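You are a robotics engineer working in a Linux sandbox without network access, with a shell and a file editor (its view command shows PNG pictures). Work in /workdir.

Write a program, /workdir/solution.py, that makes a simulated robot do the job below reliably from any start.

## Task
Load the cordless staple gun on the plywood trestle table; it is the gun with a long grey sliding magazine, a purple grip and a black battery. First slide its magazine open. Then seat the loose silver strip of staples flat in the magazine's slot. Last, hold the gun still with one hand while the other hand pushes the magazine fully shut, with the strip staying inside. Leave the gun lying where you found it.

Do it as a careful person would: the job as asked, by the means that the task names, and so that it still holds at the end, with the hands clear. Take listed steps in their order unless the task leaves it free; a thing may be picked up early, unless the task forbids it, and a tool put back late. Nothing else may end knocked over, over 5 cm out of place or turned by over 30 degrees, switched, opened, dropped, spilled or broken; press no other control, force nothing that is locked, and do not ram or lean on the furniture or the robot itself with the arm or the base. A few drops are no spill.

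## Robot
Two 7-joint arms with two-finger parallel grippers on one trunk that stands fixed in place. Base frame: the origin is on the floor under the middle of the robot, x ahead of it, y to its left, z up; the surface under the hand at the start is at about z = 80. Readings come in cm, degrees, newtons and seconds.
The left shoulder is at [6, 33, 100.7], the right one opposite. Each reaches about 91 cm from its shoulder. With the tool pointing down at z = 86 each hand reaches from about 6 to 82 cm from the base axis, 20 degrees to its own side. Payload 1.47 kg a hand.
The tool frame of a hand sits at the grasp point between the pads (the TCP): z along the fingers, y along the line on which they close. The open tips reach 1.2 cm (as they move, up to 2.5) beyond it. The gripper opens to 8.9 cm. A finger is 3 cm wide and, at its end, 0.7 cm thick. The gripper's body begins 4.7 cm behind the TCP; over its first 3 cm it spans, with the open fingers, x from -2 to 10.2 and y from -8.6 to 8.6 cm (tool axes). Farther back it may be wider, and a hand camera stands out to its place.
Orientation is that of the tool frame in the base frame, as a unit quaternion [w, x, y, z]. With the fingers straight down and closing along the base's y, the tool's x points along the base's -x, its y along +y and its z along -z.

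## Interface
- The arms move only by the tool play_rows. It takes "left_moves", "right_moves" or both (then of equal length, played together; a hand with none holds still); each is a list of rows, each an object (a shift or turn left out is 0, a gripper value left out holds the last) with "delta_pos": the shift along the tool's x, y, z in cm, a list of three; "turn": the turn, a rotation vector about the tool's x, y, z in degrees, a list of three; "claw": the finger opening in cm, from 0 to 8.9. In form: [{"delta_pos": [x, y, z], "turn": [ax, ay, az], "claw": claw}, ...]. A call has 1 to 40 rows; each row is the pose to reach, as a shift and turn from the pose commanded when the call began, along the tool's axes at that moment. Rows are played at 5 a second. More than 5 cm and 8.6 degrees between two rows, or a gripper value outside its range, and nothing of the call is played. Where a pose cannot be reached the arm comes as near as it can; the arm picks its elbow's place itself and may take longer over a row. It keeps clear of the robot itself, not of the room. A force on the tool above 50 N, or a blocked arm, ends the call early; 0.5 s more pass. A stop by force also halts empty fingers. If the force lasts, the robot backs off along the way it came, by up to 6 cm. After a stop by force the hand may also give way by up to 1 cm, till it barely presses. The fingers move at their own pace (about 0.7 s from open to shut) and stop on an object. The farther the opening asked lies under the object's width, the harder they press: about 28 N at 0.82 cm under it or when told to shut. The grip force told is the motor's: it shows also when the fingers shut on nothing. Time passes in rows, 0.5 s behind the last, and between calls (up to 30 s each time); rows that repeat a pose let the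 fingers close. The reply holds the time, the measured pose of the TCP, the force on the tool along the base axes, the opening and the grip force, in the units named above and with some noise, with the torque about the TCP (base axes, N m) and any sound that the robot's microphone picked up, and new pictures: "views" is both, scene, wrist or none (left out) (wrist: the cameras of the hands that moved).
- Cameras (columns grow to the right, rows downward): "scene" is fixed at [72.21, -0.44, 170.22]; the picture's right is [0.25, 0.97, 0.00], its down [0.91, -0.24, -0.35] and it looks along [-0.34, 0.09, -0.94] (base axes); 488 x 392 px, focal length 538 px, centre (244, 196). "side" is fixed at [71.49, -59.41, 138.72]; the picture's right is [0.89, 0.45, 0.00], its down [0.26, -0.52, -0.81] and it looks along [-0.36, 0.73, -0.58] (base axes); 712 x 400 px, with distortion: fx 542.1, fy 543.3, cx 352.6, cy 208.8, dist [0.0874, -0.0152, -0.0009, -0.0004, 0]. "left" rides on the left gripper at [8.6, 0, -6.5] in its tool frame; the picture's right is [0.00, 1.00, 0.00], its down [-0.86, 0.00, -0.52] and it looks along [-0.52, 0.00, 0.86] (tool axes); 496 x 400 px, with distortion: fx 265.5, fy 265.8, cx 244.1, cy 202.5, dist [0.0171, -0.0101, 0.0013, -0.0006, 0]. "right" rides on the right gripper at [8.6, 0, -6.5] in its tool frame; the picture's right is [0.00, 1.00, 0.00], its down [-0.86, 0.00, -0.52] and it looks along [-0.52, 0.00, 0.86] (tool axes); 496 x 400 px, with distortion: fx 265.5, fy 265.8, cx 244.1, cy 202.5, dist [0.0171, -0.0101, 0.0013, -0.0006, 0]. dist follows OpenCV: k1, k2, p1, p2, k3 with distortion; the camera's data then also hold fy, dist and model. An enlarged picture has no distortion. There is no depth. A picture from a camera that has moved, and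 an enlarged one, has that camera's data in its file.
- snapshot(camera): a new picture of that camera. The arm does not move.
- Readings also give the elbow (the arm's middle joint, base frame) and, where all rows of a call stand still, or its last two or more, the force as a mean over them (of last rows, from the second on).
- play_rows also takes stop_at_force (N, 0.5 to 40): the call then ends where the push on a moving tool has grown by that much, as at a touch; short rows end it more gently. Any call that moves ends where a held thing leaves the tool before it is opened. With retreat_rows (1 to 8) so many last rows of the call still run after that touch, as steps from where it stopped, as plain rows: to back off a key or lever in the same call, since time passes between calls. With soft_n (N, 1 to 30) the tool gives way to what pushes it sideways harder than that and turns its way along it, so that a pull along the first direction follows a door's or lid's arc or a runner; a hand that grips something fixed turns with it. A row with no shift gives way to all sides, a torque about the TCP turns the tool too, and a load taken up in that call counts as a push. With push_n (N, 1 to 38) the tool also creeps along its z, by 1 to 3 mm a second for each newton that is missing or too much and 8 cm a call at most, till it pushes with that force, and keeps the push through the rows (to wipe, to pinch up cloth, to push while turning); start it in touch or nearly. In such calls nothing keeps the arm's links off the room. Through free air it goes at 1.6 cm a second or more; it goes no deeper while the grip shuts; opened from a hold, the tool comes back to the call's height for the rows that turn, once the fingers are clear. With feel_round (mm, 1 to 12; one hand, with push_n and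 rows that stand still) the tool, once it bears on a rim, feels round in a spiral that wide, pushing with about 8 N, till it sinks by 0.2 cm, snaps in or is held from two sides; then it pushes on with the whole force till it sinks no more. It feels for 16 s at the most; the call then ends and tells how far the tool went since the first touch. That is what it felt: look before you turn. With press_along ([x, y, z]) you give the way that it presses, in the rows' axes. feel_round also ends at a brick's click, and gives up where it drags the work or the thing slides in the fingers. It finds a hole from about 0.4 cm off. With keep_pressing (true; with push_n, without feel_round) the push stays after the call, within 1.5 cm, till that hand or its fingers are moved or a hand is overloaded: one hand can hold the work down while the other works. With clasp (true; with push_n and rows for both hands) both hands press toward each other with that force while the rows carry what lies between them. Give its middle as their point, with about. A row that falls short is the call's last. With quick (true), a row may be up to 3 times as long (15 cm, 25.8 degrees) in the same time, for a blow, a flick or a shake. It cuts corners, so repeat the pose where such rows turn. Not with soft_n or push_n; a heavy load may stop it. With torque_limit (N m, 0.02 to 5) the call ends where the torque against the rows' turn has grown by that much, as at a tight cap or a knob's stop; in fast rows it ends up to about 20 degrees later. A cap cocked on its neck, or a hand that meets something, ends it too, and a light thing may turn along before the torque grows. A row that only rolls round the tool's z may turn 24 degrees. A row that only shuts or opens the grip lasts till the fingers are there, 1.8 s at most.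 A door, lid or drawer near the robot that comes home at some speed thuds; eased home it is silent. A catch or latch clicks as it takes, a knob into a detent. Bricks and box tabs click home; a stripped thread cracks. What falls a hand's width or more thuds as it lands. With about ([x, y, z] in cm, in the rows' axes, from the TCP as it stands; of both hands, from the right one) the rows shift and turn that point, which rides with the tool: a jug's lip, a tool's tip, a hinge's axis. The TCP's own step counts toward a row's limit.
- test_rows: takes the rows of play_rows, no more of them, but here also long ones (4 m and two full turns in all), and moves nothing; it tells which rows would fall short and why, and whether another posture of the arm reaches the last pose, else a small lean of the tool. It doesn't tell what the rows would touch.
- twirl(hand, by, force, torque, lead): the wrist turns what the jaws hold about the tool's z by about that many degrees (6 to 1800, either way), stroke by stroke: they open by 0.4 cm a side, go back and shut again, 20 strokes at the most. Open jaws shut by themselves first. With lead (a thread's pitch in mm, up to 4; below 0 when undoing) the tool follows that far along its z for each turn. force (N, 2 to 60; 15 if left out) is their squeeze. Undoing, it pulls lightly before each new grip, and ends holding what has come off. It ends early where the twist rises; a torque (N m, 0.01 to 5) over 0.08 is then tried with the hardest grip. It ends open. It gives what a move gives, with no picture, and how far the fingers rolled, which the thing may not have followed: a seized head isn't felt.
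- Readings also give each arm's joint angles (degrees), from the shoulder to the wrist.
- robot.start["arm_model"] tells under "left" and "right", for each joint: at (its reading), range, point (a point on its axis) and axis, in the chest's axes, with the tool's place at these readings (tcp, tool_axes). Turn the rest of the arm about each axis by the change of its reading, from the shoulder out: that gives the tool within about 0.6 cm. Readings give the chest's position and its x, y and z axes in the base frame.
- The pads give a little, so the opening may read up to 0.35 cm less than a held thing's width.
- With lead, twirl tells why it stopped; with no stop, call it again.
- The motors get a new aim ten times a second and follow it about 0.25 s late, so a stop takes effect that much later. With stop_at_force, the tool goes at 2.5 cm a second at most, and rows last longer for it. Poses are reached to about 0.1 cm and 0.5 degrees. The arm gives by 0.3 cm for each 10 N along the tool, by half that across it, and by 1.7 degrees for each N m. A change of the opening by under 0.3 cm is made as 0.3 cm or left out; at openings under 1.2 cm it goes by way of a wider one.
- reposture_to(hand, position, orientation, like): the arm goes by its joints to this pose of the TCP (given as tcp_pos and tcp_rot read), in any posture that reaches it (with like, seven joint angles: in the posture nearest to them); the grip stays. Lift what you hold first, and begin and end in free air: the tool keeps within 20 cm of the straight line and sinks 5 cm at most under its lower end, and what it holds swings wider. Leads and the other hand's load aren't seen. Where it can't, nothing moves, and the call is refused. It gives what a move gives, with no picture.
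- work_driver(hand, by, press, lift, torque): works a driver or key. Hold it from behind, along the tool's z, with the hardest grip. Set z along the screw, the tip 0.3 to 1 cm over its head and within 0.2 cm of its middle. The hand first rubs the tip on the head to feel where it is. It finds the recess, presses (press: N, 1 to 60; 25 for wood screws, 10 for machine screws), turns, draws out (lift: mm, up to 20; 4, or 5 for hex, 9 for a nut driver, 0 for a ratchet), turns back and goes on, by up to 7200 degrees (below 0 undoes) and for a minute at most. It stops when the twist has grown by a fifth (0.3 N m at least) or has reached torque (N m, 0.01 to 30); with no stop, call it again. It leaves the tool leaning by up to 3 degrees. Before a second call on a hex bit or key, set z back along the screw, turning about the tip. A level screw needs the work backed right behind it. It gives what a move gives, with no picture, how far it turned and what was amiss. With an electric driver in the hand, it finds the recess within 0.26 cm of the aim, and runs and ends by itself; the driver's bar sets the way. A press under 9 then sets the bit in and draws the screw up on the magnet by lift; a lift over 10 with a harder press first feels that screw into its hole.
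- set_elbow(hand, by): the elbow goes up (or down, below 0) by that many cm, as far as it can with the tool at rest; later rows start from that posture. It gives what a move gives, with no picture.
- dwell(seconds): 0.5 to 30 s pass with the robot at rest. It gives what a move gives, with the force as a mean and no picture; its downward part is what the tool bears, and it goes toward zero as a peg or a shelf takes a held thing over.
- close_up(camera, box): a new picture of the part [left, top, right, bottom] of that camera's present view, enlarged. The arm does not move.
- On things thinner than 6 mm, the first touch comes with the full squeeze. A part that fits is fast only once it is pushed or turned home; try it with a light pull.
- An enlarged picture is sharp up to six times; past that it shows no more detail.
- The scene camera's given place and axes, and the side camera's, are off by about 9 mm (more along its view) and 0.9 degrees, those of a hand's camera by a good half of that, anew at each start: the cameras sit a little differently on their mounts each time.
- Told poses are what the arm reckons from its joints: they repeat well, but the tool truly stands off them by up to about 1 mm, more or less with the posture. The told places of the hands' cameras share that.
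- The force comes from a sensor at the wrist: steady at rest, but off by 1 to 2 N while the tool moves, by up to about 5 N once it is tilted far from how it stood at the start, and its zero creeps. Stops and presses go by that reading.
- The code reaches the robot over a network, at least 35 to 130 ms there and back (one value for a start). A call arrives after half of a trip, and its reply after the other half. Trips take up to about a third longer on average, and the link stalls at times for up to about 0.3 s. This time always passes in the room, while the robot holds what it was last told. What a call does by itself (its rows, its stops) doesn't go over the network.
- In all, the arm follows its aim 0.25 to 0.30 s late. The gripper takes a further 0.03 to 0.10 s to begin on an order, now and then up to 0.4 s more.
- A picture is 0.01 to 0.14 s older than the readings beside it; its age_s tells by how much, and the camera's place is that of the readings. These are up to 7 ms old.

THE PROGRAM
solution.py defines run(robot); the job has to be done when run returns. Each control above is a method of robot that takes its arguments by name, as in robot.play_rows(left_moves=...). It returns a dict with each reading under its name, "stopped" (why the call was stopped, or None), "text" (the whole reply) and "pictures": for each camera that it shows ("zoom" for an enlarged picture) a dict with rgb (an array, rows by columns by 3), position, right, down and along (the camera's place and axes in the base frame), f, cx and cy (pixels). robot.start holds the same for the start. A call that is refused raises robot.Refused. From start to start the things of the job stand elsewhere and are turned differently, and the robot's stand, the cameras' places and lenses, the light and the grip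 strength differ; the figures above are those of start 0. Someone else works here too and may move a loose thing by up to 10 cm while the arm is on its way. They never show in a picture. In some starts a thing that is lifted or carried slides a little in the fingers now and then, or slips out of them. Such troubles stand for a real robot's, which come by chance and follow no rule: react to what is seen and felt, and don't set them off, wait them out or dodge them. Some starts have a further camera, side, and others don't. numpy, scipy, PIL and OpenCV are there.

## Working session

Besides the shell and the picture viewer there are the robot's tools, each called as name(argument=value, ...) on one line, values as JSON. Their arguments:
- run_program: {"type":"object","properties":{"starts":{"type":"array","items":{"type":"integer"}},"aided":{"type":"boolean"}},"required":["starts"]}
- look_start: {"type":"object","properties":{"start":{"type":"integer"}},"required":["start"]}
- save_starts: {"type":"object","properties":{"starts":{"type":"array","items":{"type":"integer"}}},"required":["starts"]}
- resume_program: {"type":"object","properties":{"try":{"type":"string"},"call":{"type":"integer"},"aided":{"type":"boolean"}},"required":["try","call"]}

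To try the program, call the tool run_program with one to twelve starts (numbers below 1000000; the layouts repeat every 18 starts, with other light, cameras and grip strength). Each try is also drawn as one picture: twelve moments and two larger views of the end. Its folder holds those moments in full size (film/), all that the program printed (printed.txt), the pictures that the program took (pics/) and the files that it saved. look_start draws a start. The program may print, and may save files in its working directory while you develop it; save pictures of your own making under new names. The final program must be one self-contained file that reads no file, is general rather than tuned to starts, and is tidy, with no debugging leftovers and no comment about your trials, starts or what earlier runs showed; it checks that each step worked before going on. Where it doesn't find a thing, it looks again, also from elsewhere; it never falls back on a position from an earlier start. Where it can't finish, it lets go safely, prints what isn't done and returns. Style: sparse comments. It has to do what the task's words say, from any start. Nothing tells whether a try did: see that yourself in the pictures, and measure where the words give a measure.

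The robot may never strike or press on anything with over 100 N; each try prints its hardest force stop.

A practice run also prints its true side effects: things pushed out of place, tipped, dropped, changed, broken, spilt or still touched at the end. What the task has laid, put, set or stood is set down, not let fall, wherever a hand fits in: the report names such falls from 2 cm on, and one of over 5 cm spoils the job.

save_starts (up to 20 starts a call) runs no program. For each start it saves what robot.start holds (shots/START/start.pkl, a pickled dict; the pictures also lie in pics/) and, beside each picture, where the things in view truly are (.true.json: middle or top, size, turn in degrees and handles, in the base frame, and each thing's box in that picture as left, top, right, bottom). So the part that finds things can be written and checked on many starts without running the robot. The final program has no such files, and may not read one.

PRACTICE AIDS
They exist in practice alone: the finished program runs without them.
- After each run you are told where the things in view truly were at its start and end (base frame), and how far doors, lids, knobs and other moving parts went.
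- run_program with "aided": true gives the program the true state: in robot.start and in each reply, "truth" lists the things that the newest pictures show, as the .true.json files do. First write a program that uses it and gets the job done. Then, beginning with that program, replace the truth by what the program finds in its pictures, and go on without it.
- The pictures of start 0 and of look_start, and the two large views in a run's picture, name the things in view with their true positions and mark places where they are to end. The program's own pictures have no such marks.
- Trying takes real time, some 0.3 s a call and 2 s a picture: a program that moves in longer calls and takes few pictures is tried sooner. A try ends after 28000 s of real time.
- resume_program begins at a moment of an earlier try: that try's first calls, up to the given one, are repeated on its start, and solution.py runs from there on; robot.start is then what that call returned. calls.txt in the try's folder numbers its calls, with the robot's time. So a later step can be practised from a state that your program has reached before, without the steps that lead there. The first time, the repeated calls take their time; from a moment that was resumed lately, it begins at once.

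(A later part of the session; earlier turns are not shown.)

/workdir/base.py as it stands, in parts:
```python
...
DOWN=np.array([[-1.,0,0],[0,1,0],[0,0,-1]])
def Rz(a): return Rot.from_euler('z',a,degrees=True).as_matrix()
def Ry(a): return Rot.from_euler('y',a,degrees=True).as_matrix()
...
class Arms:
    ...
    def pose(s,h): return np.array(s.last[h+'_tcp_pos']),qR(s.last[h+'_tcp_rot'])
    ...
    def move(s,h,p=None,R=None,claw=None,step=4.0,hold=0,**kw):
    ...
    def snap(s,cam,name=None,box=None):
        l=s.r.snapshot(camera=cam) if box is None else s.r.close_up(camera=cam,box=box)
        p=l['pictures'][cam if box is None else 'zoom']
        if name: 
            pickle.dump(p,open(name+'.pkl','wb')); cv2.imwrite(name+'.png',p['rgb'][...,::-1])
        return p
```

run_program(starts=[0], aided=true)

```text
start 0: the program ran to its end; ended at 24 s after 17 calls; force stops 0; side effects: none; picture: runs/002_start0/film.png
truly, at the start (base frame, cm): staple gun magazine middle [52.9, -5.7, 83.3], slid to 0.0 (shut 0.0, open 11.0); staple strip middle [62.7, 20.3, 80.4], turned 5.0 degrees; staple gun magazine top [52.9, -7.5, 82.5], turned 90.0 degrees; staple gun middle [47.2, -9.6, 82.6], turned -180.0 degrees; staple gun battery release catch middle [41.1, 4.4, 85.2], turned to -0.0 degrees (shut 0.0, open 10.0); seam roller wheel middle [40.0, 33.0, 81.9], turned to 0.0 degrees (shut 0.0, open 360.0); staple gun trigger middle [44.0, -12.0, 82.2], slid to -0.0 (shut 0.0, open 0.7); staple gun battery middle [41.1, 3.4, 82.6], turned -180.0 degrees; stapler safety nose middle [56.3, -18.2, 82.6], slid to -0.0 (shut 0.0, open 0.8); blistered cork panel middle [55.0, 45.0, 80.7], turned 90.0 degrees; seam roller middle [37.9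, 46.3, 81.5], turned 90.0 degrees; blue underlay piece middle [67.0, -9.0, 81.9], turned 90.0 degrees; plywood subfloor panel middle [67.0, -9.0, 80.9], turned 90.0 degrees
truly, at the end (base frame, cm): staple gun magazine middle [52.9, -5.7, 83.3], slid to 0.0 (shut 0.0, open 11.0); staple strip middle [62.7, 20.3, 80.4], turned 5.0 degrees; staple gun magazine top [52.9, -7.5, 82.5], turned 90.0 degrees; staple gun middle [47.2, -9.6, 82.6], turned -180.0 degrees; bare baseboard piece middle [72.9, 40.0, 80.6], turned 90.0 degrees; seam roller wheel middle [40.0, 33.0, 81.9], turned to 0.0 degrees (shut 0.0, open 360.0); staple gun battery release catch middle [41.1, 4.4, 85.2], turned to -0.0 degrees (shut 0.0, open 10.0); blistered cork panel middle [55.0, 45.0, 80.7], turned 90.0 degrees; staple gun battery middle [41.1, 3.4, 82.6], turned -180.0 degrees; blue underlay piece middle [67.0, -9.0, 81.9], turned 90.0 degrees; plywood subfloor panel middle [67.0, -9.0, 80.9], turned 90.0 degrees; staple gun trigger middle [44.0, -12.0, 82.2], slid to -0.0 (shut 0.0, open 0.7); trim brush middle [86.0, 40.0, 80.8], turned 90.0 degrees; damp pine board middle [83.0, -7.0, 80.9], turned 90.0 degrees; stapler safety nose middle [56.3, -18.2, 82.6], slid to -0.0 (shut 0.0, open 0.8); seam roller middle [37.9, 46.3, 81.5], turned 90.0 degrees
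truly, parts that move: staple gun magazine slides from 0 (shut) to 110 (open) mm: 0 at the start, 0 to 0 on the way, 0 at the end; staple gun battery release catch turns from 0 (shut) to 10 (open) degrees: -0 at the start, -0 to -0 on the way, -0 at the end; seam roller wheel turns from 0 (shut) to 360 (open) degrees: 0 at the start, 0 to 0 on the way, 0 at the end; staple gun trigger slides from 0 (shut) to 7 (open) mm: -0 at the start, -0 to -0 on the way, -0 at the end; stapler safety nose slides from 0 (shut) to 8 (open) mm: -0 at the start, -0 to -0 on the way, -0 at the end
.4, -0.4] gap 8.88 0.1 stop None ["left joints allow a turn about the tool's z of: [80.0, -360.0]"]
right t 3.6 to [50. -7. 98.] at [49.97, -7.09, 98.12] F [0.1, 0.5, 0.2] gap 8.88 0.0 stop None ["right joints allow a turn about the tool's z of: [360.0, -20.0]"]
right t 5.9 to [48. -7. 92.] at [48.06, -7.07, 91.97] F [0.3, 0.1, -0.1] gap 8.88 0.1 stop None ["right joints allow a turn about the tool's z of: [330.0, -20.0]"]
right t 9.1 to [53. -4. 92.] at [53.05, -4.03, 92.05] F [0.0, 0.0, 0.1] gap 8.88 0.1 stop None ["right joints allow a turn about the tool's z of: [270.0, -120.0]"]
right t 14.9 to [ 53. -10.  92.] at [52.97, -9.16, 91.92] F [0.2, 0.0, 0.0] gap 8.88 0.0 stop None ['right hand out of reach, approached as far as the arm can: row 21 (row 21: joint 7 at its end (1 is at the shoulder); short by 0.2 cm and 7.0 degrees)', "right joints allow a turn about the tool's z of: [350.0, 0.0]"]
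right t 18.8 to [ 40. -30. 110.] at [33.4, -22.8, 110.01] F [0.2, -0.1, -0.1] gap 8.88 0.0 stop None ["right joints allow a turn about the tool's z of: [300.0, -130.0]"]
left t 21.1 to [62. 20. 87.] at [62.08, 19.96, 87.03] F [-0.3, 0.1, -0.3] gap 8.88 0.1 stop None ["left joints allow a turn about the tool's z of: [40.0, -330.0]"]
left t 23.3 to [62. 20. 87.] at [61.98, 19.99, 87.03] F [-0.2, 0.3, -0.1] gap 8.88 0.0 stop None ['left hand out of reach, approached as far as the arm can: row 7 (row 7: joint 7 at its end (1 is at the shoulder); short by 0.0 cm and 4.0 degrees)', "left joints allow a turn about the tool's z of: [0.0, -350.0]"]
t: 23.3
left_tcp_pos: [61.98, 19.99, 87.03]
left_tcp_rot: [0.002, 0.414, 0.91, -0.002]
left_wrist_force: [-0.2, 0.3, -0.1]
left_wrist_torque: [-0.04, -0.01, 0.0]
left_finger_gap: 8.88
left_gripper_force: 0.0
left_joint angles: [138.8, -86.3, -77.3, 93.6, -85.3, 102.1, -175.5]
left_elbow: [31.31, 48.3, 103.69]
left hand out of reach, approached as far as the arm can: row 7 (row 7: joint 7 at its end (1 is at the shoulder); short by 0.0 cm and 4.0 degrees)
right_tcp_pos: [33.4, -22.77, 110.01]
right_tcp_rot: [0.0, 0.194, 0.981, 0.001]
right_wrist_force: [0.0, -0.2, 0.1]
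right_wrist_torque: [0.03, 0.01, 0.0]
right_finger_gap: 8.88
right_gripper_force: 0.1
right_joint angles: [-55.7, 79.1, 142.8, 119.8, -47.0, 125.7, -73.6]
right_elbow: [24.4, -54.31, 110.41]
left joints allow a turn about the tool's z of: [0.0, -350.0]
chest position: [0.02, 0.0, 100.71]
chest axes: [[1.0, 0.0002, 0.0], [-0.0002, 1.0, -0.0001], [0.0, 0.0001, 1.0]]
```

```bash
cd /workdir; ls runs/002_start0 runs/002_start0/pics; cat runs/002_start0/calls.txt; cat > mont.py <<'E'
import sys
from PIL import Image
out=sys.argv[1]; cols=int(sys.argv[2]); sc=float(sys.argv[3]); fs=sys.argv[4:]
ims=[Image.open(f).convert('RGB') for f in fs]
ims=[i.resize((int(i.width*sc),int(i.height*sc)),Image.LANCZOS) for i in ims]
w=max(i.width for i in ims);h=max(i.height for i in ims)
W=Image.new('RGB',(w*cols,h*((len(ims)+cols-1)//cols)))
for k,i in enumerate(ims): W.paste(i,(w*(k%cols),h*(k//cols)))
W.save(out)
E
cd runs/002_start0; python3 -c "
from PIL import Image
import glob
for f in glob.glob('*.png'): print(f,Image.open(f).size)"; python3 ../../mont.py ../../pics/m.png 2 1.5 a.png a_z.png b.png c.png
```

```text
runs/002_start0:
a.pkl
a.png
a_z.pkl
a_z.png
b.pkl
b.png
c.pkl
c.png
calls.txt
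d.pkl
d.png
e.pkl
e.png
f.pkl
f.png
film
film.png
g.pkl
g.png
h.pkl
h.png
pics
printed.txt
solution.py

runs/002_start0/pics:
000_left.json
000_left.png
000_right.json
000_right.png
000_scene.json
000_scene.png
000_side.json
000_side.png
003_right.json
003_right.png
004_zoom.json
004_zoom.png
007_right.json
007_right.png
009_right.json
009_right.png
012_right.json
012_right.png
016_left.json
016_left.png
018_left.json
018_left.png
019_zoom.json
019_zoom.png
020_zoom.json
020_zoom.png
1 1.2 s play_rows
2 3.6 s play_rows
3 3.6 s snapshot
4 3.7 s close_up
5 5.9 s play_rows
6 6.0 s snapshot
7 9.1 s play_rows
8 9.2 s snapshot
9 14.9 s play_rows
10 15.0 s snapshot
11 18.8 s play_rows
12 21.1 s play_rows
13 21.2 s snapshot
14 23.3 s play_rows
15 23.4 s snapshot
16 23.5 s close_up
17 23.5 s close_up
a.png (496, 400)
g.png (712, 398)
c.png (496, 400)
h.png (488, 392)
d.png (496, 400)
e.png (496, 400)
a_z.png (496, 394)
f.png (496, 400)
film.png (1280, 1000)
b.png (496, 400)
```

View /workdir/pics/m.png

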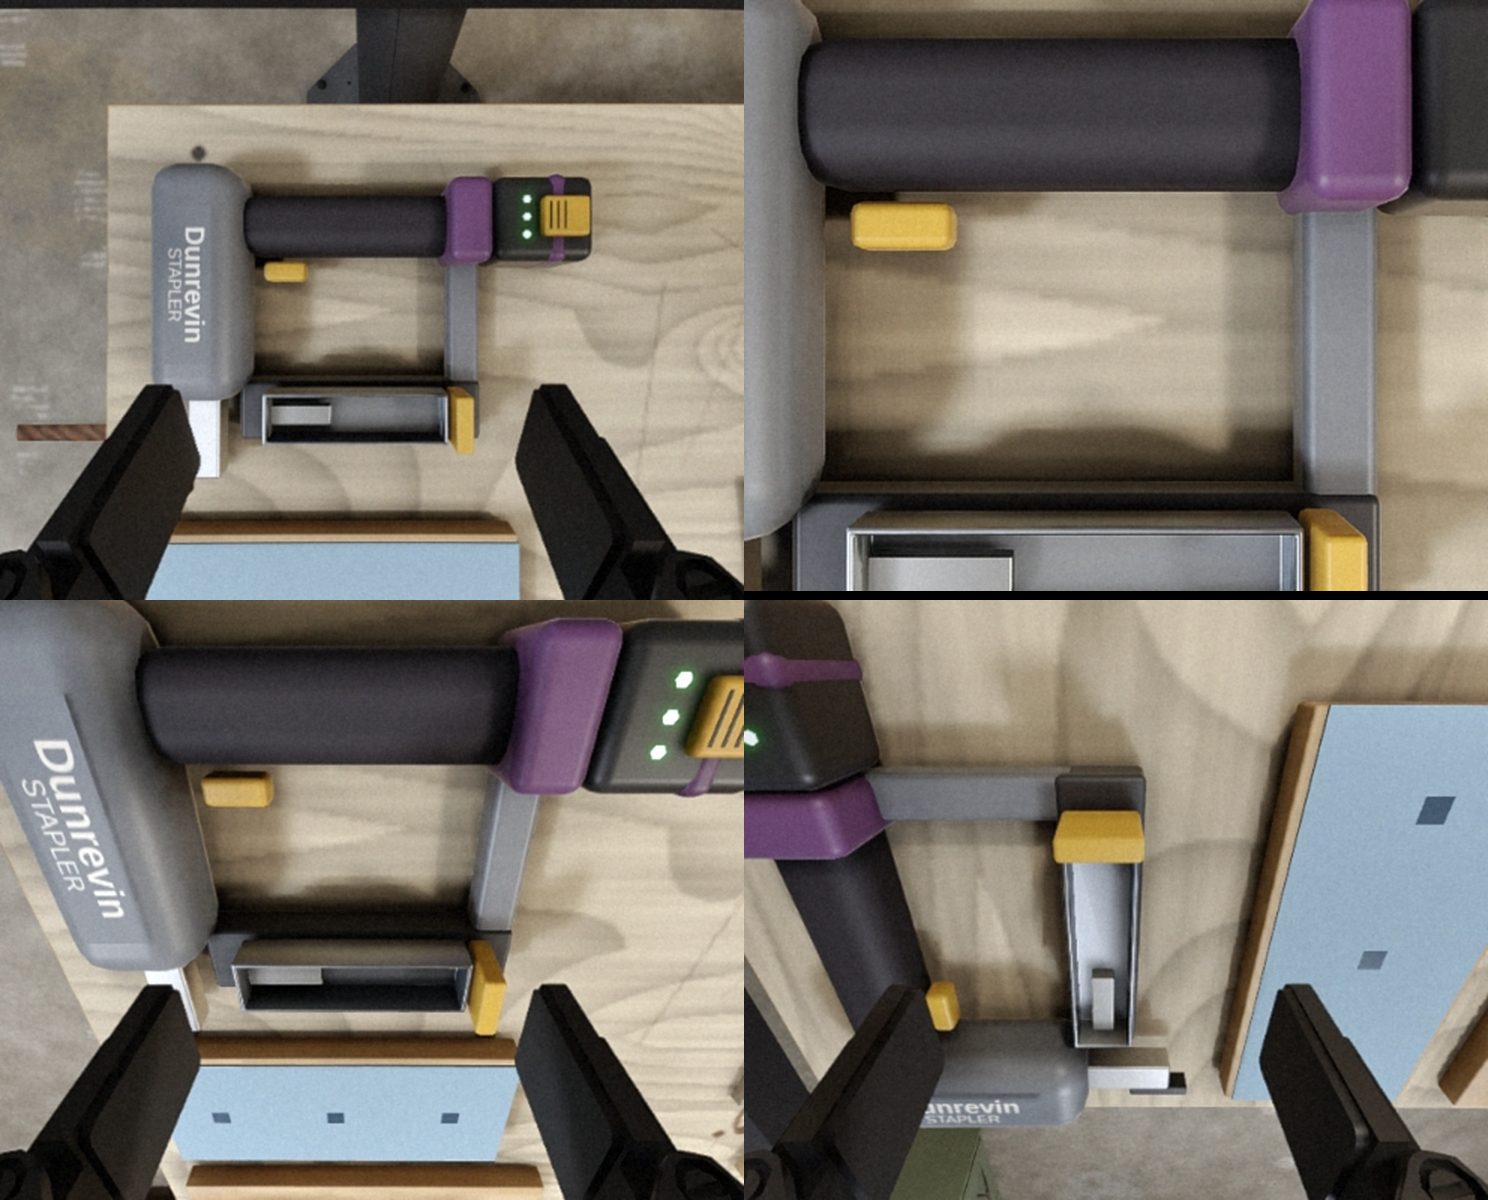

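```bash
cd /workdir/runs/002_start0; python3 ../../mont.py ../../pics/m.png 2 1.4 d.png e.png f.png g.png h.png
```

```text
(no output)
```

View /workdir/pics/m.png

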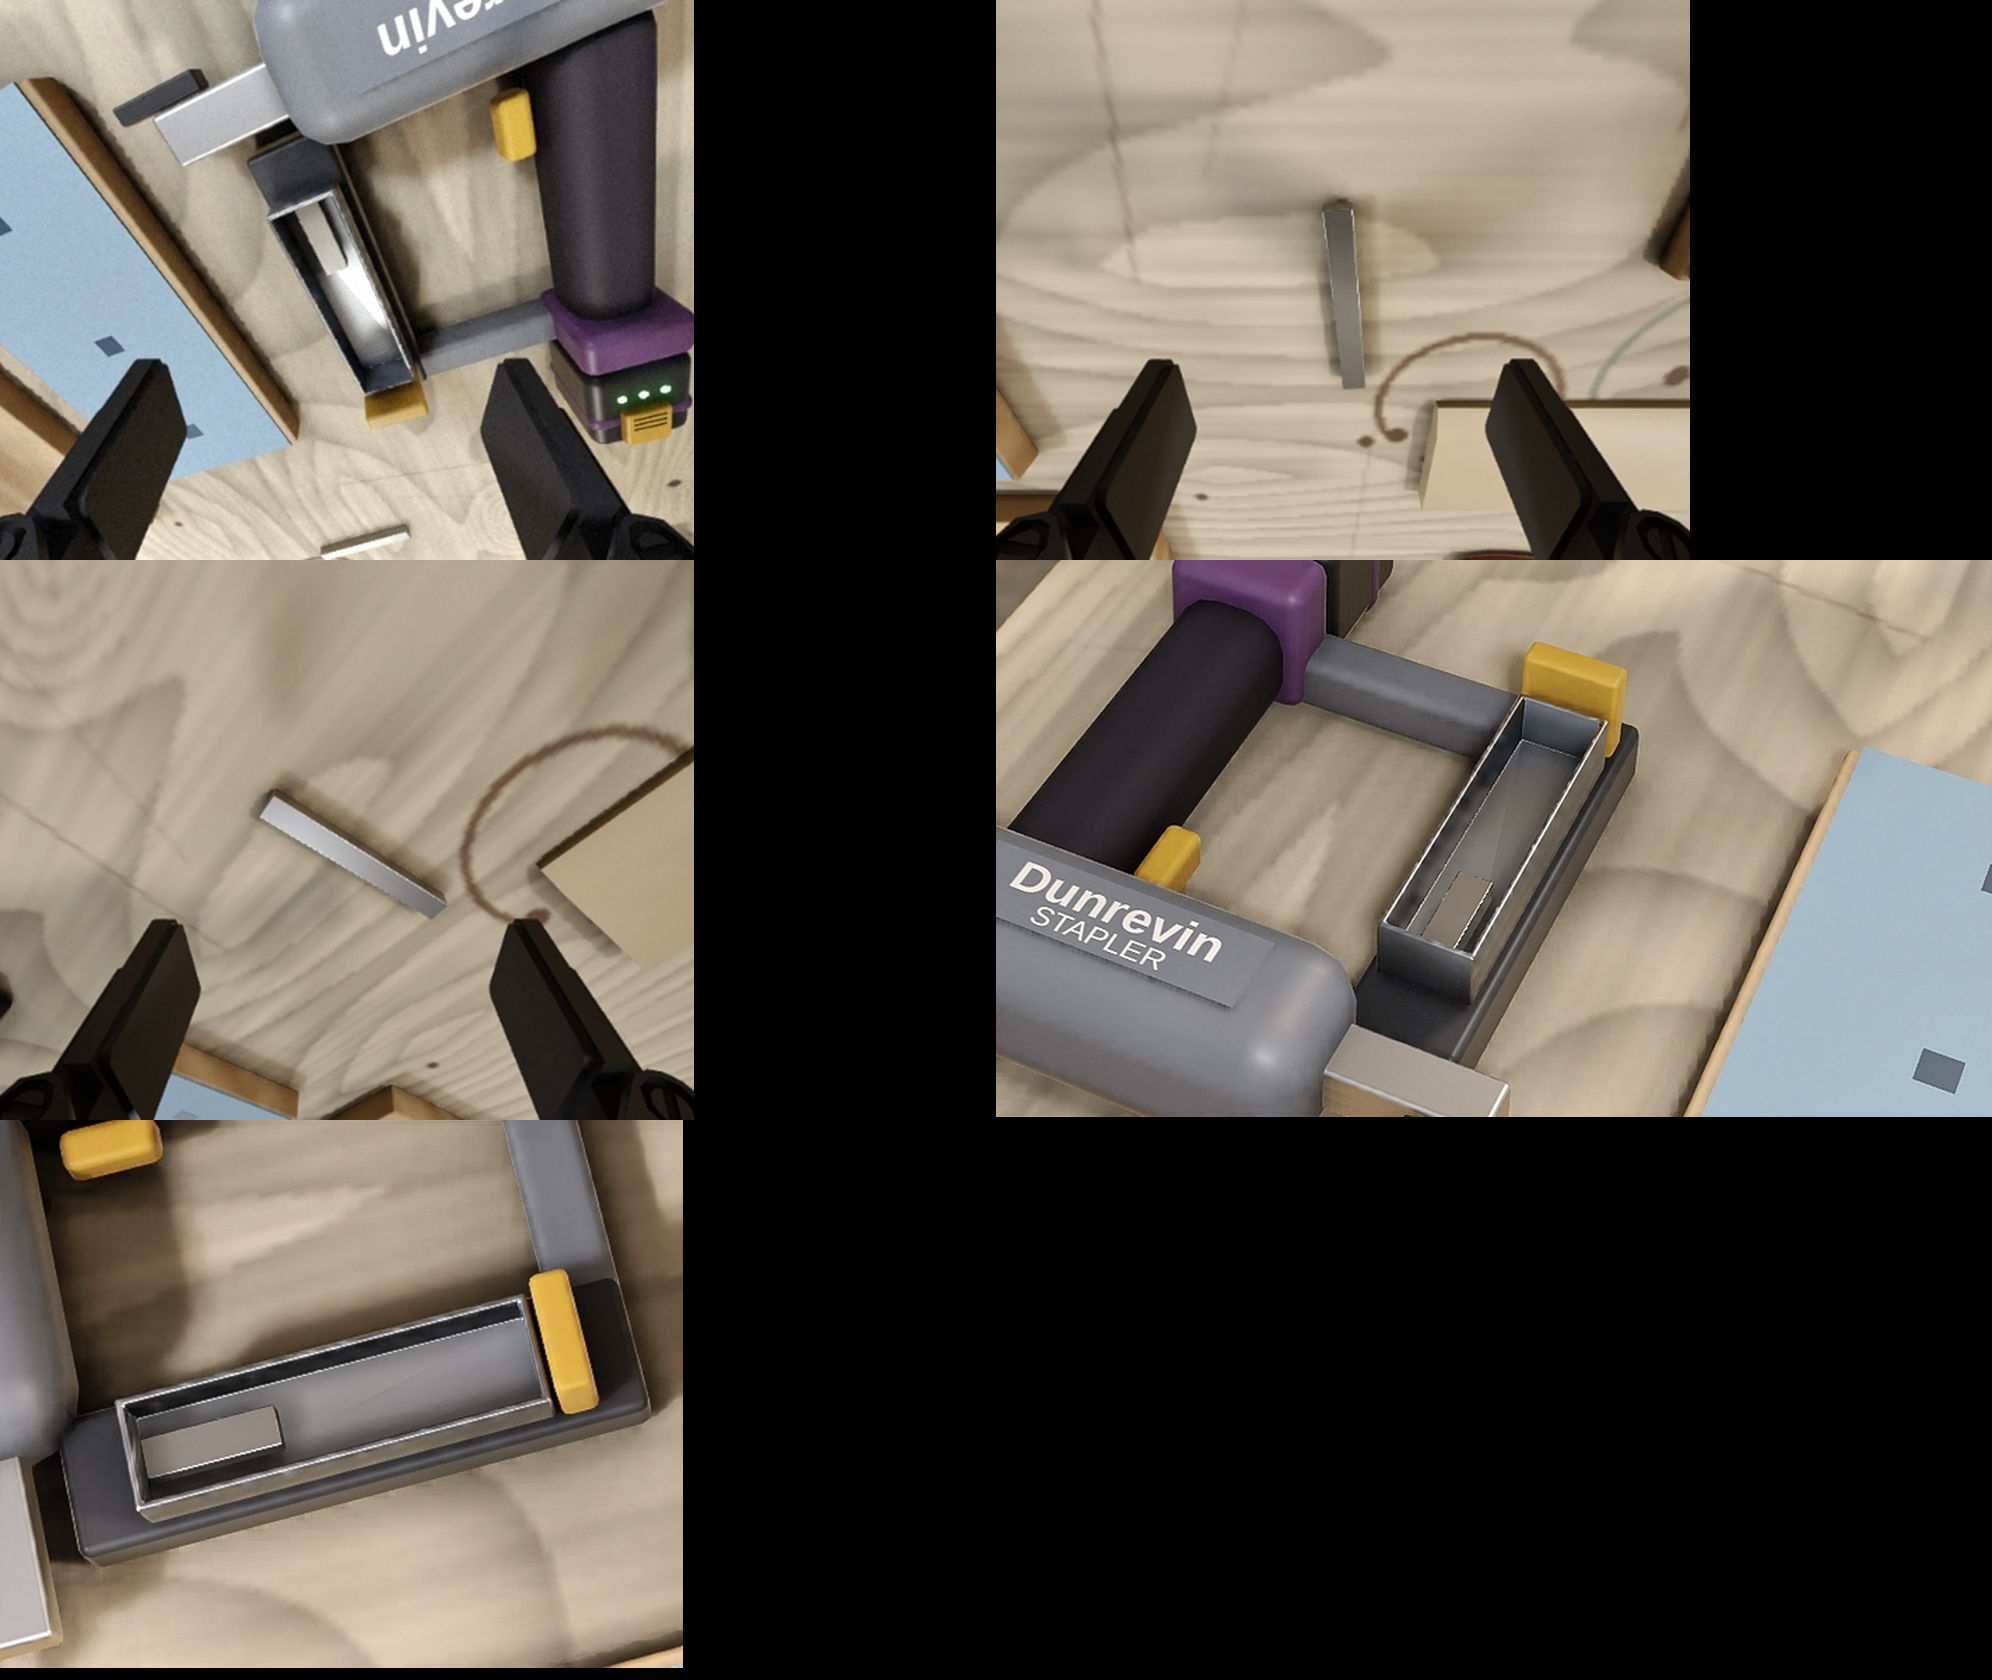

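```bash
cd /workdir; cat > e2.py <<'E'
def run(robot):
    A=Arms(robot)
    A.move('left',[40,30,110])
    i=0
    for p,R in [([55,-7,98],DOWN@Ry(31)),([60,-7,94],DOWN@Ry(31)),([48,-7,92],DOWN),([50,-16,92],DOWN),([50,0,92],DOWN),([53,-4,92],Rz(-45)@DOWN),([53,-4,92],Rz(-90)@DOWN),([53,-12,94],Rz(-90)@DOWN@Ry(20)),([46,-12,94],Rz(-90)@DOWN),([50,-7,94],Rz(-135)@DOWN),([50,-7,94],Rz(-180)@DOWN),([50,-7,91],Rz(-180)@DOWN@Ry(-20)),([52,-7,92],Rz(-225)@DOWN),([52,-7,92],Rz(-270)@DOWN)]:
        A.move('right',p,R)
        A.move('right',hold=1)
        q=A.snap('right')
        q['tool']=A.pose('right')
        pickle.dump(q,open(f'v{i:02d}.pkl','wb')); cv2.imwrite(f'v{i:02d}.png',q['rgb'][...,::-1]); i+=1
E
cat base.py e2.py > solution.py
```

```text
(no output)
```

run_program(starts=[0], aided=true)

```text
start 0: the program ran to its end; ended at 38 s after 43 calls; force stops 0; side effects: none; picture: runs/003_start0/film.png
truly, at the start (base frame, cm): staple gun magazine middle [52.9, -5.7, 83.3], slid to 0.0 (shut 0.0, open 11.0); staple strip middle [62.7, 20.3, 80.4], turned 5.0 degrees; staple gun magazine top [52.9, -7.5, 82.5], turned 90.0 degrees; staple gun middle [47.2, -9.6, 82.6], turned -180.0 degrees; staple gun battery release catch middle [41.1, 4.4, 85.2], turned to -0.0 degrees (shut 0.0, open 10.0); seam roller wheel middle [40.0, 33.0, 81.9], turned to 0.0 degrees (shut 0.0, open 360.0); staple gun trigger middle [44.0, -12.0, 82.2], slid to -0.0 (shut 0.0, open 0.7); staple gun battery middle [41.1, 3.4, 82.6], turned -180.0 degrees; stapler safety nose middle [56.3, -18.2, 82.6], slid to -0.0 (shut 0.0, open 0.8); blistered cork panel middle [55.0, 45.0, 80.7], turned 90.0 degrees; seam roller middle [37.9, 46.3, 81.5],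 turned 90.0 degrees; blue underlay piece middle [67.0, -9.0, 81.9], turned 90.0 degrees; plywood subfloor panel middle [67.0, -9.0, 80.9], turned 90.0 degrees
truly, at the end (base frame, cm): staple gun magazine middle [52.9, -5.7, 83.3], slid to 0.0 (shut 0.0, open 11.0); staple strip middle [62.7, 20.3, 80.4], turned 5.0 degrees; staple gun magazine top [52.9, -7.5, 82.5], turned 90.0 degrees; staple gun middle [47.2, -9.6, 82.6], turned -180.0 degrees; staple gun trigger middle [44.0, -12.0, 82.2], slid to -0.0 (shut 0.0, open 0.7); staple gun battery release catch middle [41.1, 4.4, 85.2], turned to -0.0 degrees (shut 0.0, open 10.0); staple gun battery middle [41.1, 3.4, 82.6], turned -180.0 degrees; stapler safety nose middle [56.3, -18.2, 82.6], slid to -0.0 (shut 0.0, open 0.8); blue underlay piece middle [67.0, -9.0, 81.9], turned 90.0 degrees; plywood subfloor panel middle [67.0, -9.0, 80.9], turned 90.0 degrees; seam roller wheel middle [40.0, 33.0, 81.9], turned to 0.0 degrees (shut 0.0, open 360.0); seam roller middle [37.9, 46.3, 81.5], turned 90.0 degrees; blistered cork panel middle [55.0, 45.0, 80.7], turned 90.0 degrees; damp pine board middle [83.0, -7.0, 80.9], turned 90.0 degrees
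truly, parts that move: staple gun magazine slides from 0 (shut) to 110 (open) mm: 0 at the start, 0 to 0 on the way, 0 at the end; staple gun battery release catch turns from 0 (shut) to 10 (open) degrees: -0 at the start, -0 to -0 on the way, -0 at the end; seam roller wheel turns from 0 (shut) to 360 (open) degrees: 0 at the start, 0 to 0 on the way, 0 at the end; staple gun trigger slides from 0 (shut) to 7 (open) mm: -0 at the start, -0 to -0 on the way, -0 at the end; stapler safety nose slides from 0 (shut) to 8 (open) mm: -0 at the start, -0 to -0 on the way, -0 at the end
.0]"]
right t 19.7 to [53. -4. 92.] at [49.4, -4.05, 94.55] F [0.2, 0.0, 0.0] gap 8.88 0.0 stop None ["right joints allow a turn about the tool's z of: [230.0, -120.0]"]
right t 21.0 to [ 53. -12.  94.] at [49.43, -12.02, 96.6] F [-0.8, 0.4, -0.5] gap 8.88 0.1 stop None ["right joints allow a turn about the tool's z of: [260.0, -90.0]"]
right t 22.0 to [ 53. -12.  94.] at [49.48, -12.03, 96.58] F [-0.8, 0.4, -0.3] gap 8.88 0.0 stop None ["right joints allow a turn about the tool's z of: [260.0, -90.0]"]
right t 23.3 to [ 46. -12.  94.] at [42.47, -12.1, 96.5] F [0.3, -0.3, -0.2] gap 8.88 0.1 stop None ["right joints allow a turn about the tool's z of: [240.0, -110.0]"]
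right t 24.3 to [ 46. -12.  94.] at [42.45, -12.06, 96.54] F [0.2, 0.1, 0.3] gap 8.88 0.1 stop None ["right joints allow a turn about the tool's z of: [240.0, -110.0]"]
right t 26.2 to [50. -7. 94.] at [46.44, -7.06, 96.55] F [-0.1, 0.1, 0.0] gap 8.88 0.1 stop None ["right joints allow a turn about the tool's z of: [180.0, -160.0]"]
right t 27.2 to [50. -7. 94.] at [46.44, -7.11, 96.54] F [-0.2, 0.0, 0.0] gap 8.88 0.1 stop None ["right joints allow a turn about the tool's z of: [180.0, -160.0]"]
right t 29.1 to [50. -7. 94.] at [46.45, -7.08, 96.54] F [-0.1, 0.3, 0.0] gap 8.88 0.1 stop None ["right joints allow a turn about the tool's z of: [140.0, -200.0]"]
right t 30.0 to [50. -7. 94.] at [46.44, -7.07, 96.54] F [0.0, 0.2, 0.1] gap 8.88 0.0 stop None ["right joints allow a turn about the tool's z of: [140.0, -200.0]"]
right t 31.3 to [50. -7. 91.] at [46.47, -7.02, 93.6] F [0.2, 0.5, 0.1] gap 8.88 0.1 stop None ["right joints allow a turn about the tool's z of: [150.0, -210.0]"]
right t 32.3 to [50. -7. 91.] at [46.47, -7.04, 93.56] F [0.2, 0.2, 0.2] gap 8.88 0.1 stop None ["right joints allow a turn about the tool's z of: [150.0, -210.0]"]
right t 34.4 to [52. -7. 92.] at [48.45, -7.06, 94.57] F [-0.2, 0.2, -0.1] gap 8.88 0.0 stop None ["right joints allow a turn about the tool's z of: [100.0, -250.0]"]
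right t 35.4 to [52. -7. 92.] at [48.45, -7.04, 94.57] F [-0.1, 0.1, 0.0] gap 8.88 0.1 stop None ["right joints allow a turn about the tool's z of: [100.0, -250.0]"]
right t 37.3 to [52. -7. 92.] at [48.45, -7.04, 94.57] F [0.3, 0.1, 0.2] gap 8.88 0.1 stop None ["right joints allow a turn about the tool's z of: [50.0, -300.0]"]
right t 38.2 to [52. -7. 92.] at [48.45, -7.04, 94.57] F [0.3, 0.1, 0.1] gap 8.88 0.0 stop None ["right joints allow a turn about the tool's z of: [50.0, -300.0]"]
```

```bash
cd /workdir; cut -c1-330 runs/003_start0/printed.txt | head -16
```

```text
left t 1.2 to [ 40.  30. 110.] at [39.98, 29.97, 109.93] F [-0.7, -0.4, -0.4] gap 8.88 0.1 stop None ["left joints allow a turn about the tool's z of: [80.0, -360.0]"]
right t 3.3 to [55. -7. 98.] at [55.03, -7.06, 97.98] F [0.2, 0.7, 0.3] gap 8.88 0.0 stop None ["right joints allow a turn about the tool's z of: [340.0, -20.0]"]
right t 4.2 to [55. -7. 98.] at [55.01, -7.03, 98.0] F [0.0, 0.8, 0.1] gap 8.88 0.1 stop None ["right joints allow a turn about the tool's z of: [340.0, -20.0]"]
right t 5.5 to [60. -7. 94.] at [56.45, -7.06, 96.57] F [0.1, 0.6, 0.3] gap 8.88 0.0 stop None ['right hand out of reach, approached as far as the arm can: row 1 (row 1: the arm is stretched; short by 1.2 cm and 0.0 degrees)', "right joints allow a turn about the tool's z of: [330.0, -20.0]"]
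right t 6.5 to [60. -7. 94.] at [56.43, -7.05, 96.57] F [0.2, 0.5, 0.3] gap 8.88 0.2 stop None ["right joints allow a turn about the tool's z of: [330.0, -20.0]"]
right t 8.3 to [48. -7. 92.] at [44.42, -7.14, 94.54] F [0.0, -0.5, 0.0] gap 8.88 0.1 stop None ["right joints allow a turn about the tool's z of: [320.0, -20.0]"]
right t 9.3 to [48. -7. 92.] at [44.43, -7.11, 94.55] F [0.4, 0.0, 0.1] gap 8.88 0.0 stop None ["right joints allow a turn about the tool's z of: [320.0, -20.0]"]
right t 10.5 to [ 50. -16.  92.] at [46.4, -16.09, 94.51] F [0.3, 0.0, 0.0] gap 8.88 0.0 stop None ["right joints allow a turn about the tool's z of: [330.0, -10.0]"]
right t 11.5 to [ 50. -16.  92.] at [46.4, -16.04, 94.51] F [0.2, 0.2, 0.1] gap 8.88 0.0 stop None ["right joints allow a turn about the tool's z of: [330.0, -10.0]"]
right t 13.0 to [50.  0. 92.] at [46.42, -0.09, 94.54] F [0.4, 0.1, 0.1] gap 8.88 0.0 stop None ["right joints allow a turn about the tool's z of: [320.0, -40.0]"]
right t 14.0 to [50.  0. 92.] at [46.42, -0.09, 94.54] F [0.2, 0.1, -0.1] gap 8.88 0.0 stop None ["right joints allow a turn about the tool's z of: [320.0, -40.0]"]
right t 15.9 to [53. -4. 92.] at [49.47, -4.09, 94.53] F [0.1, -0.1, 0.2] gap 8.88 0.1 stop None ["right joints allow a turn about the tool's z of: [280.0, -80.0]"]
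right t 16.9 to [53. -4. 92.] at [49.45, -4.08, 94.54] F [0.1, -0.1, 0.3] gap 8.88 0.1 stop None ["right joints allow a turn about the tool's z of: [280.0, -80.0]"]
right t 18.8 to [53. -4. 92.] at [49.39, -4.05, 94.55] F [0.2, 0.1, 0.1] gap 8.88 0.1 stop None ["right joints allow a turn about the tool's z of: [230.0, -120.0]"]
right t 19.7 to [53. -4. 92.] at [49.4, -4.05, 94.55] F [0.2, 0.0, 0.0] gap 8.88 0.0 stop None ["right joints allow a turn about the tool's z of: [230.0, -120.0]"]
right t 21.0 to [ 53. -12.  94.] at [49.43, -12.02, 96.6] F [-0.8, 0.4, -0.5] gap 8.88 0.1 stop None ["right joints allow a turn about the tool's z of: [260.0, -90.0]"]
```

```bash
cd /workdir; cat > cal0.py <<'E'
import pickle,glob,numpy as np,cv2,sys
from scipy.optimize import least_squares
from scipy.spatial.transform import Rotation as Rot
V=[pickle.load(open(f,'rb')) for f in sorted(glob.glob('runs/003_start0/v*.pkl'))]
def K(p): return np.array([[p['f'],0,p['cx']],[0,p.get('fy',p['f']),p['cy']],[0,0,1]])
def cam(p,x):
    R=np.array([p['right'],p['down'],p['along']]).T
    return p['position']+R@x[:3], R@Rot.from_rotvec(x[3:6]).as_matrix()
def norm(p,uv): return cv2.undistortPoints(np.float64(uv).reshape(-1,1,2),K(p),np.array(p.get('dist',np.zeros(5)),float)).reshape(-1,2)
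def hit(p,x,n,z):
    c,R=cam(p,x); d=np.c_[n,np.ones(len(n))]@R.T
    return c+d*((z-c[2])/d[:,2])[:,None]
def proj(p,x,P):
    c,R=cam(p,x); q=(np.atleast_2d(P)-c)@R
    return cv2.projectPoints(q.reshape(-1,1,3),np.zeros(3),np.zeros(3),K(p),np.array(p.get('dist',np.zeros(5)),float))[0].reshape(-1,2)
def ortho(p,x,z,x0,x1,y0,y1,s):
    X,Y=np.meshgrid(np.arange(x0,x1,1/s),np.arange(y0,y1,1/s),indexing='ij')
    uv=proj(p,x,np.c_[X.ravel(),Y.ravel(),np.full(X.size,z)]).astype(np.float32).reshape(*X.shape,2)
    return cv2.remap(p['rgb'],uv[...,0],uv[...,1],cv2.INTER_CUBIC)
if __name__=='__main__':
    sift=cv2.SIFT_create(contrastThreshold=0.01)
    F=[]
    for p in V:
        g=cv2.cvtColor(p['rgb'],cv2.COLOR_RGB2GRAY)
        k,d=sift.detectAndCompute(cv2.resize(g,None,fx=2,fy=2,interpolation=cv2.INTER_CUBIC),None)
        uv=(np.array([a.pt for a in k])+.5)/2-.5
        F.append((norm(p,uv),d))
    M=[]
    x=np.zeros(6)
    def tri(i,j,a,b,x):
        c1,R1=cam(V[i],x);c2,R2=cam(V[j],x)
        d1=np.c_[a,np.ones(len(a))]@R1.T;d2=np.c_[b,np.ones(len(a))]@R2.T
        n=np.cross(d1,d2); nn=np.linalg.norm(n,axis=1)
        e=n@(c2-c1)/nn
        t=np.sum(np.cross(c2-c1,d2)*n,1)/nn**2
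        return e,c1+d1*t[:,None],t
    for i in range(len(V)):
        for j in range(i):
            m=[a for a,b in cv2.BFMatcher().knnMatch(F[i][1],F[j][1],k=2) if a.distance<.7*b.distance]
            if not m: continue
            a=F[i][0][[q.queryIdx for q in m]];b=F[j][0][[q.trainIdx for q in m]]
            e,P,t=tri(i,j,a,b,x)
            ok=(abs(e)<1.5)&(P[:,2]>77)&(P[:,2]<87)
            if ok.sum()>3: M.append((i,j,a[ok],b[ok]))
    print(sum(len(m[2]) for m in M))
    def res(x): return np.concatenate([tri(i,j,a,b,x)[0] for i,j,a,b in M])
    for fs in (.3,.1,.03):
        r=least_squares(res,x,loss='cauchy',f_scale=fs);x=r.x
        print(x[:3],np.degrees(x[3:]),np.median(abs(r.fun)))
    z=np.concatenate([tri(i,j,a,b,x)[1][abs(tri(i,j,a,b,x)[0])<.05,2] for i,j,a,b in M])
    h,e=np.histogram(z,np.arange(78,87,.1)); print([(round(a+.05,2),int(b)) for a,b in zip(e,h) if b>5])
    np.save('x0.npy',x)
E
python3 cal0.py; python3 mont.py pics/m.png 4 1 runs/003_start0/v*.png
```

```text
3621
[0.28487174 0.27919192 0.2270373 ] [ 0.33507403 -0.16306307  0.21382871] 0.03439896887203481
[0.29039458 0.27820008 0.22156205] [ 0.33113349 -0.16926789  0.22557471] 0.03368212389482011
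[0.29450889 0.27141122 0.23033108] [ 0.31830371 -0.17034093  0.22596181] 0.03338101436256528
[(np.float64(79.55), 9), (np.float64(79.65), 10), (np.float64(79.75), 24), (np.float64(79.85), 18), (np.float64(79.95), 60), (np.float64(80.05), 120), (np.float64(80.15), 123), (np.float64(80.25), 69), (np.float64(80.35), 26), (np.float64(80.45), 36), (np.float64(80.55), 19), (np.float64(80.65), 15), (np.float64(81.25), 10), (np.float64(81.85), 6), (np.float64(81.95), 7), (np.float64(82.05), 12), (np.float64(82.35), 6), (np.float64(82.45), 6), (np.float64(82.55), 7), (np.float64(83.15), 6), (np.float64(83.25), 13), (np.float64(83.35), 15), (np.float64(83.45), 12), (np.float64(83.65), 8), (np.float64(83.75), 6), (np.float64(83.95), 8), (np.float64(84.15), 8), (np.float64(84.25), 6), (np.float64(84.35), 11), (np.float64(84.55), 12), (np.float64(84.65), 17), (np.float64(84.75), 20), (np.float64(84.85), 14), (np.float64(84.95), 24), (np.float64(85.05), 50), (np.float64(85.15), 173), (np.float64(85.25), 324), (np.float64(85.35), 640), (np.float64(85.45), 125), (np.float64(85.55), 27), (np.float64(85.65), 25), (np.float64(85.75), 14)]
```

View /workdir/pics/m.png

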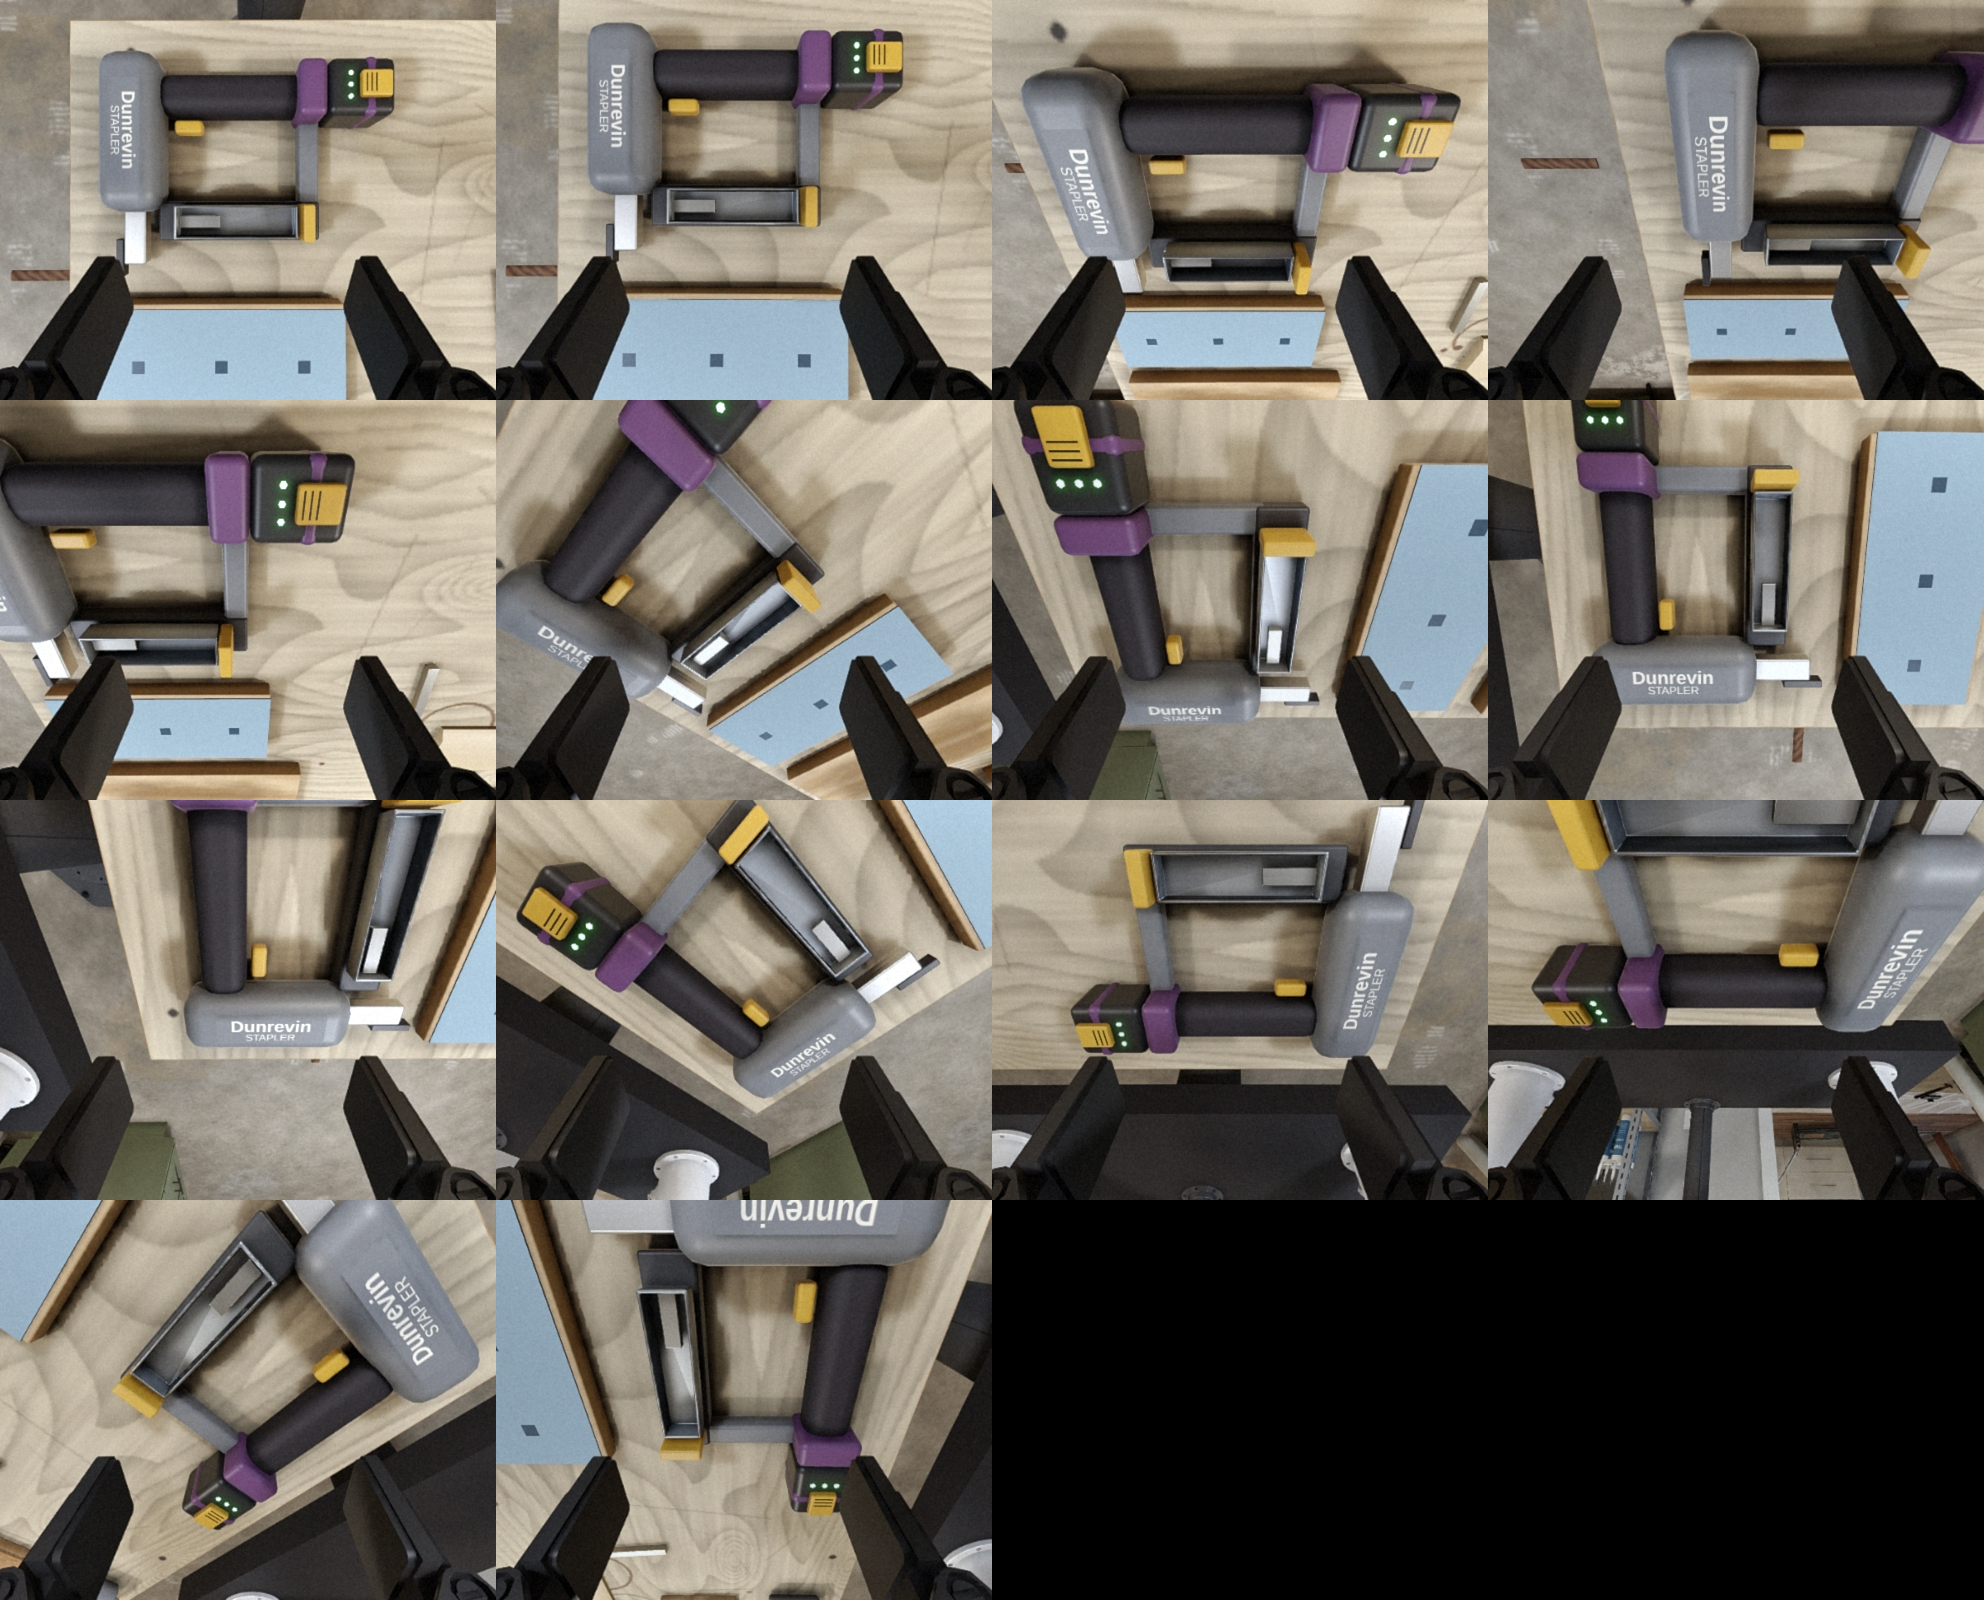

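```bash
cd /workdir; cat > o1.py <<'E'
from cal0 import *
x=np.load('x0.npy')
z=float(sys.argv[1]); idx=[int(a) for a in sys.argv[2].split(',')]
x0,x1,y0,y1,s=[float(a) for a in sys.argv[3].split(',')]
ims=[]
for i in idx:
    o=ortho(V[i],x,z,x0,x1,y0,y1,s).copy()
    for yy in np.arange(np.ceil(y0),y1):
        c=int(round((yy-y0)*s)); cv2.line(o,(c,0),(c,8),(255,0,0),1); cv2.putText(o,str(int(yy)),(c-10,20),0,.4,(255,0,0))
        for xx in np.arange(np.ceil(x0),x1): cv2.circle(o,(c,int(round((xx-x0)*s))),1,(0,255,0),-1)
    for xx in np.arange(np.ceil(x0),x1):
        r=int(round((xx-x0)*s)); cv2.putText(o,str(int(xx)),(2,r+4),0,.4,(255,0,0))
    ims.append(o)
while len(ims)%2: ims.append(ims[0]*0)
cv2.imwrite('pics/m.png',np.vstack([np.hstack(ims[i:i+2]) for i in range(0,len(ims),2)])[...,::-1])
E
python3 o1.py 84.1 0,2,3,6,7,10,12,13 49.5,56.5,-15.5,1.5,45
```

```text
(no output)
```

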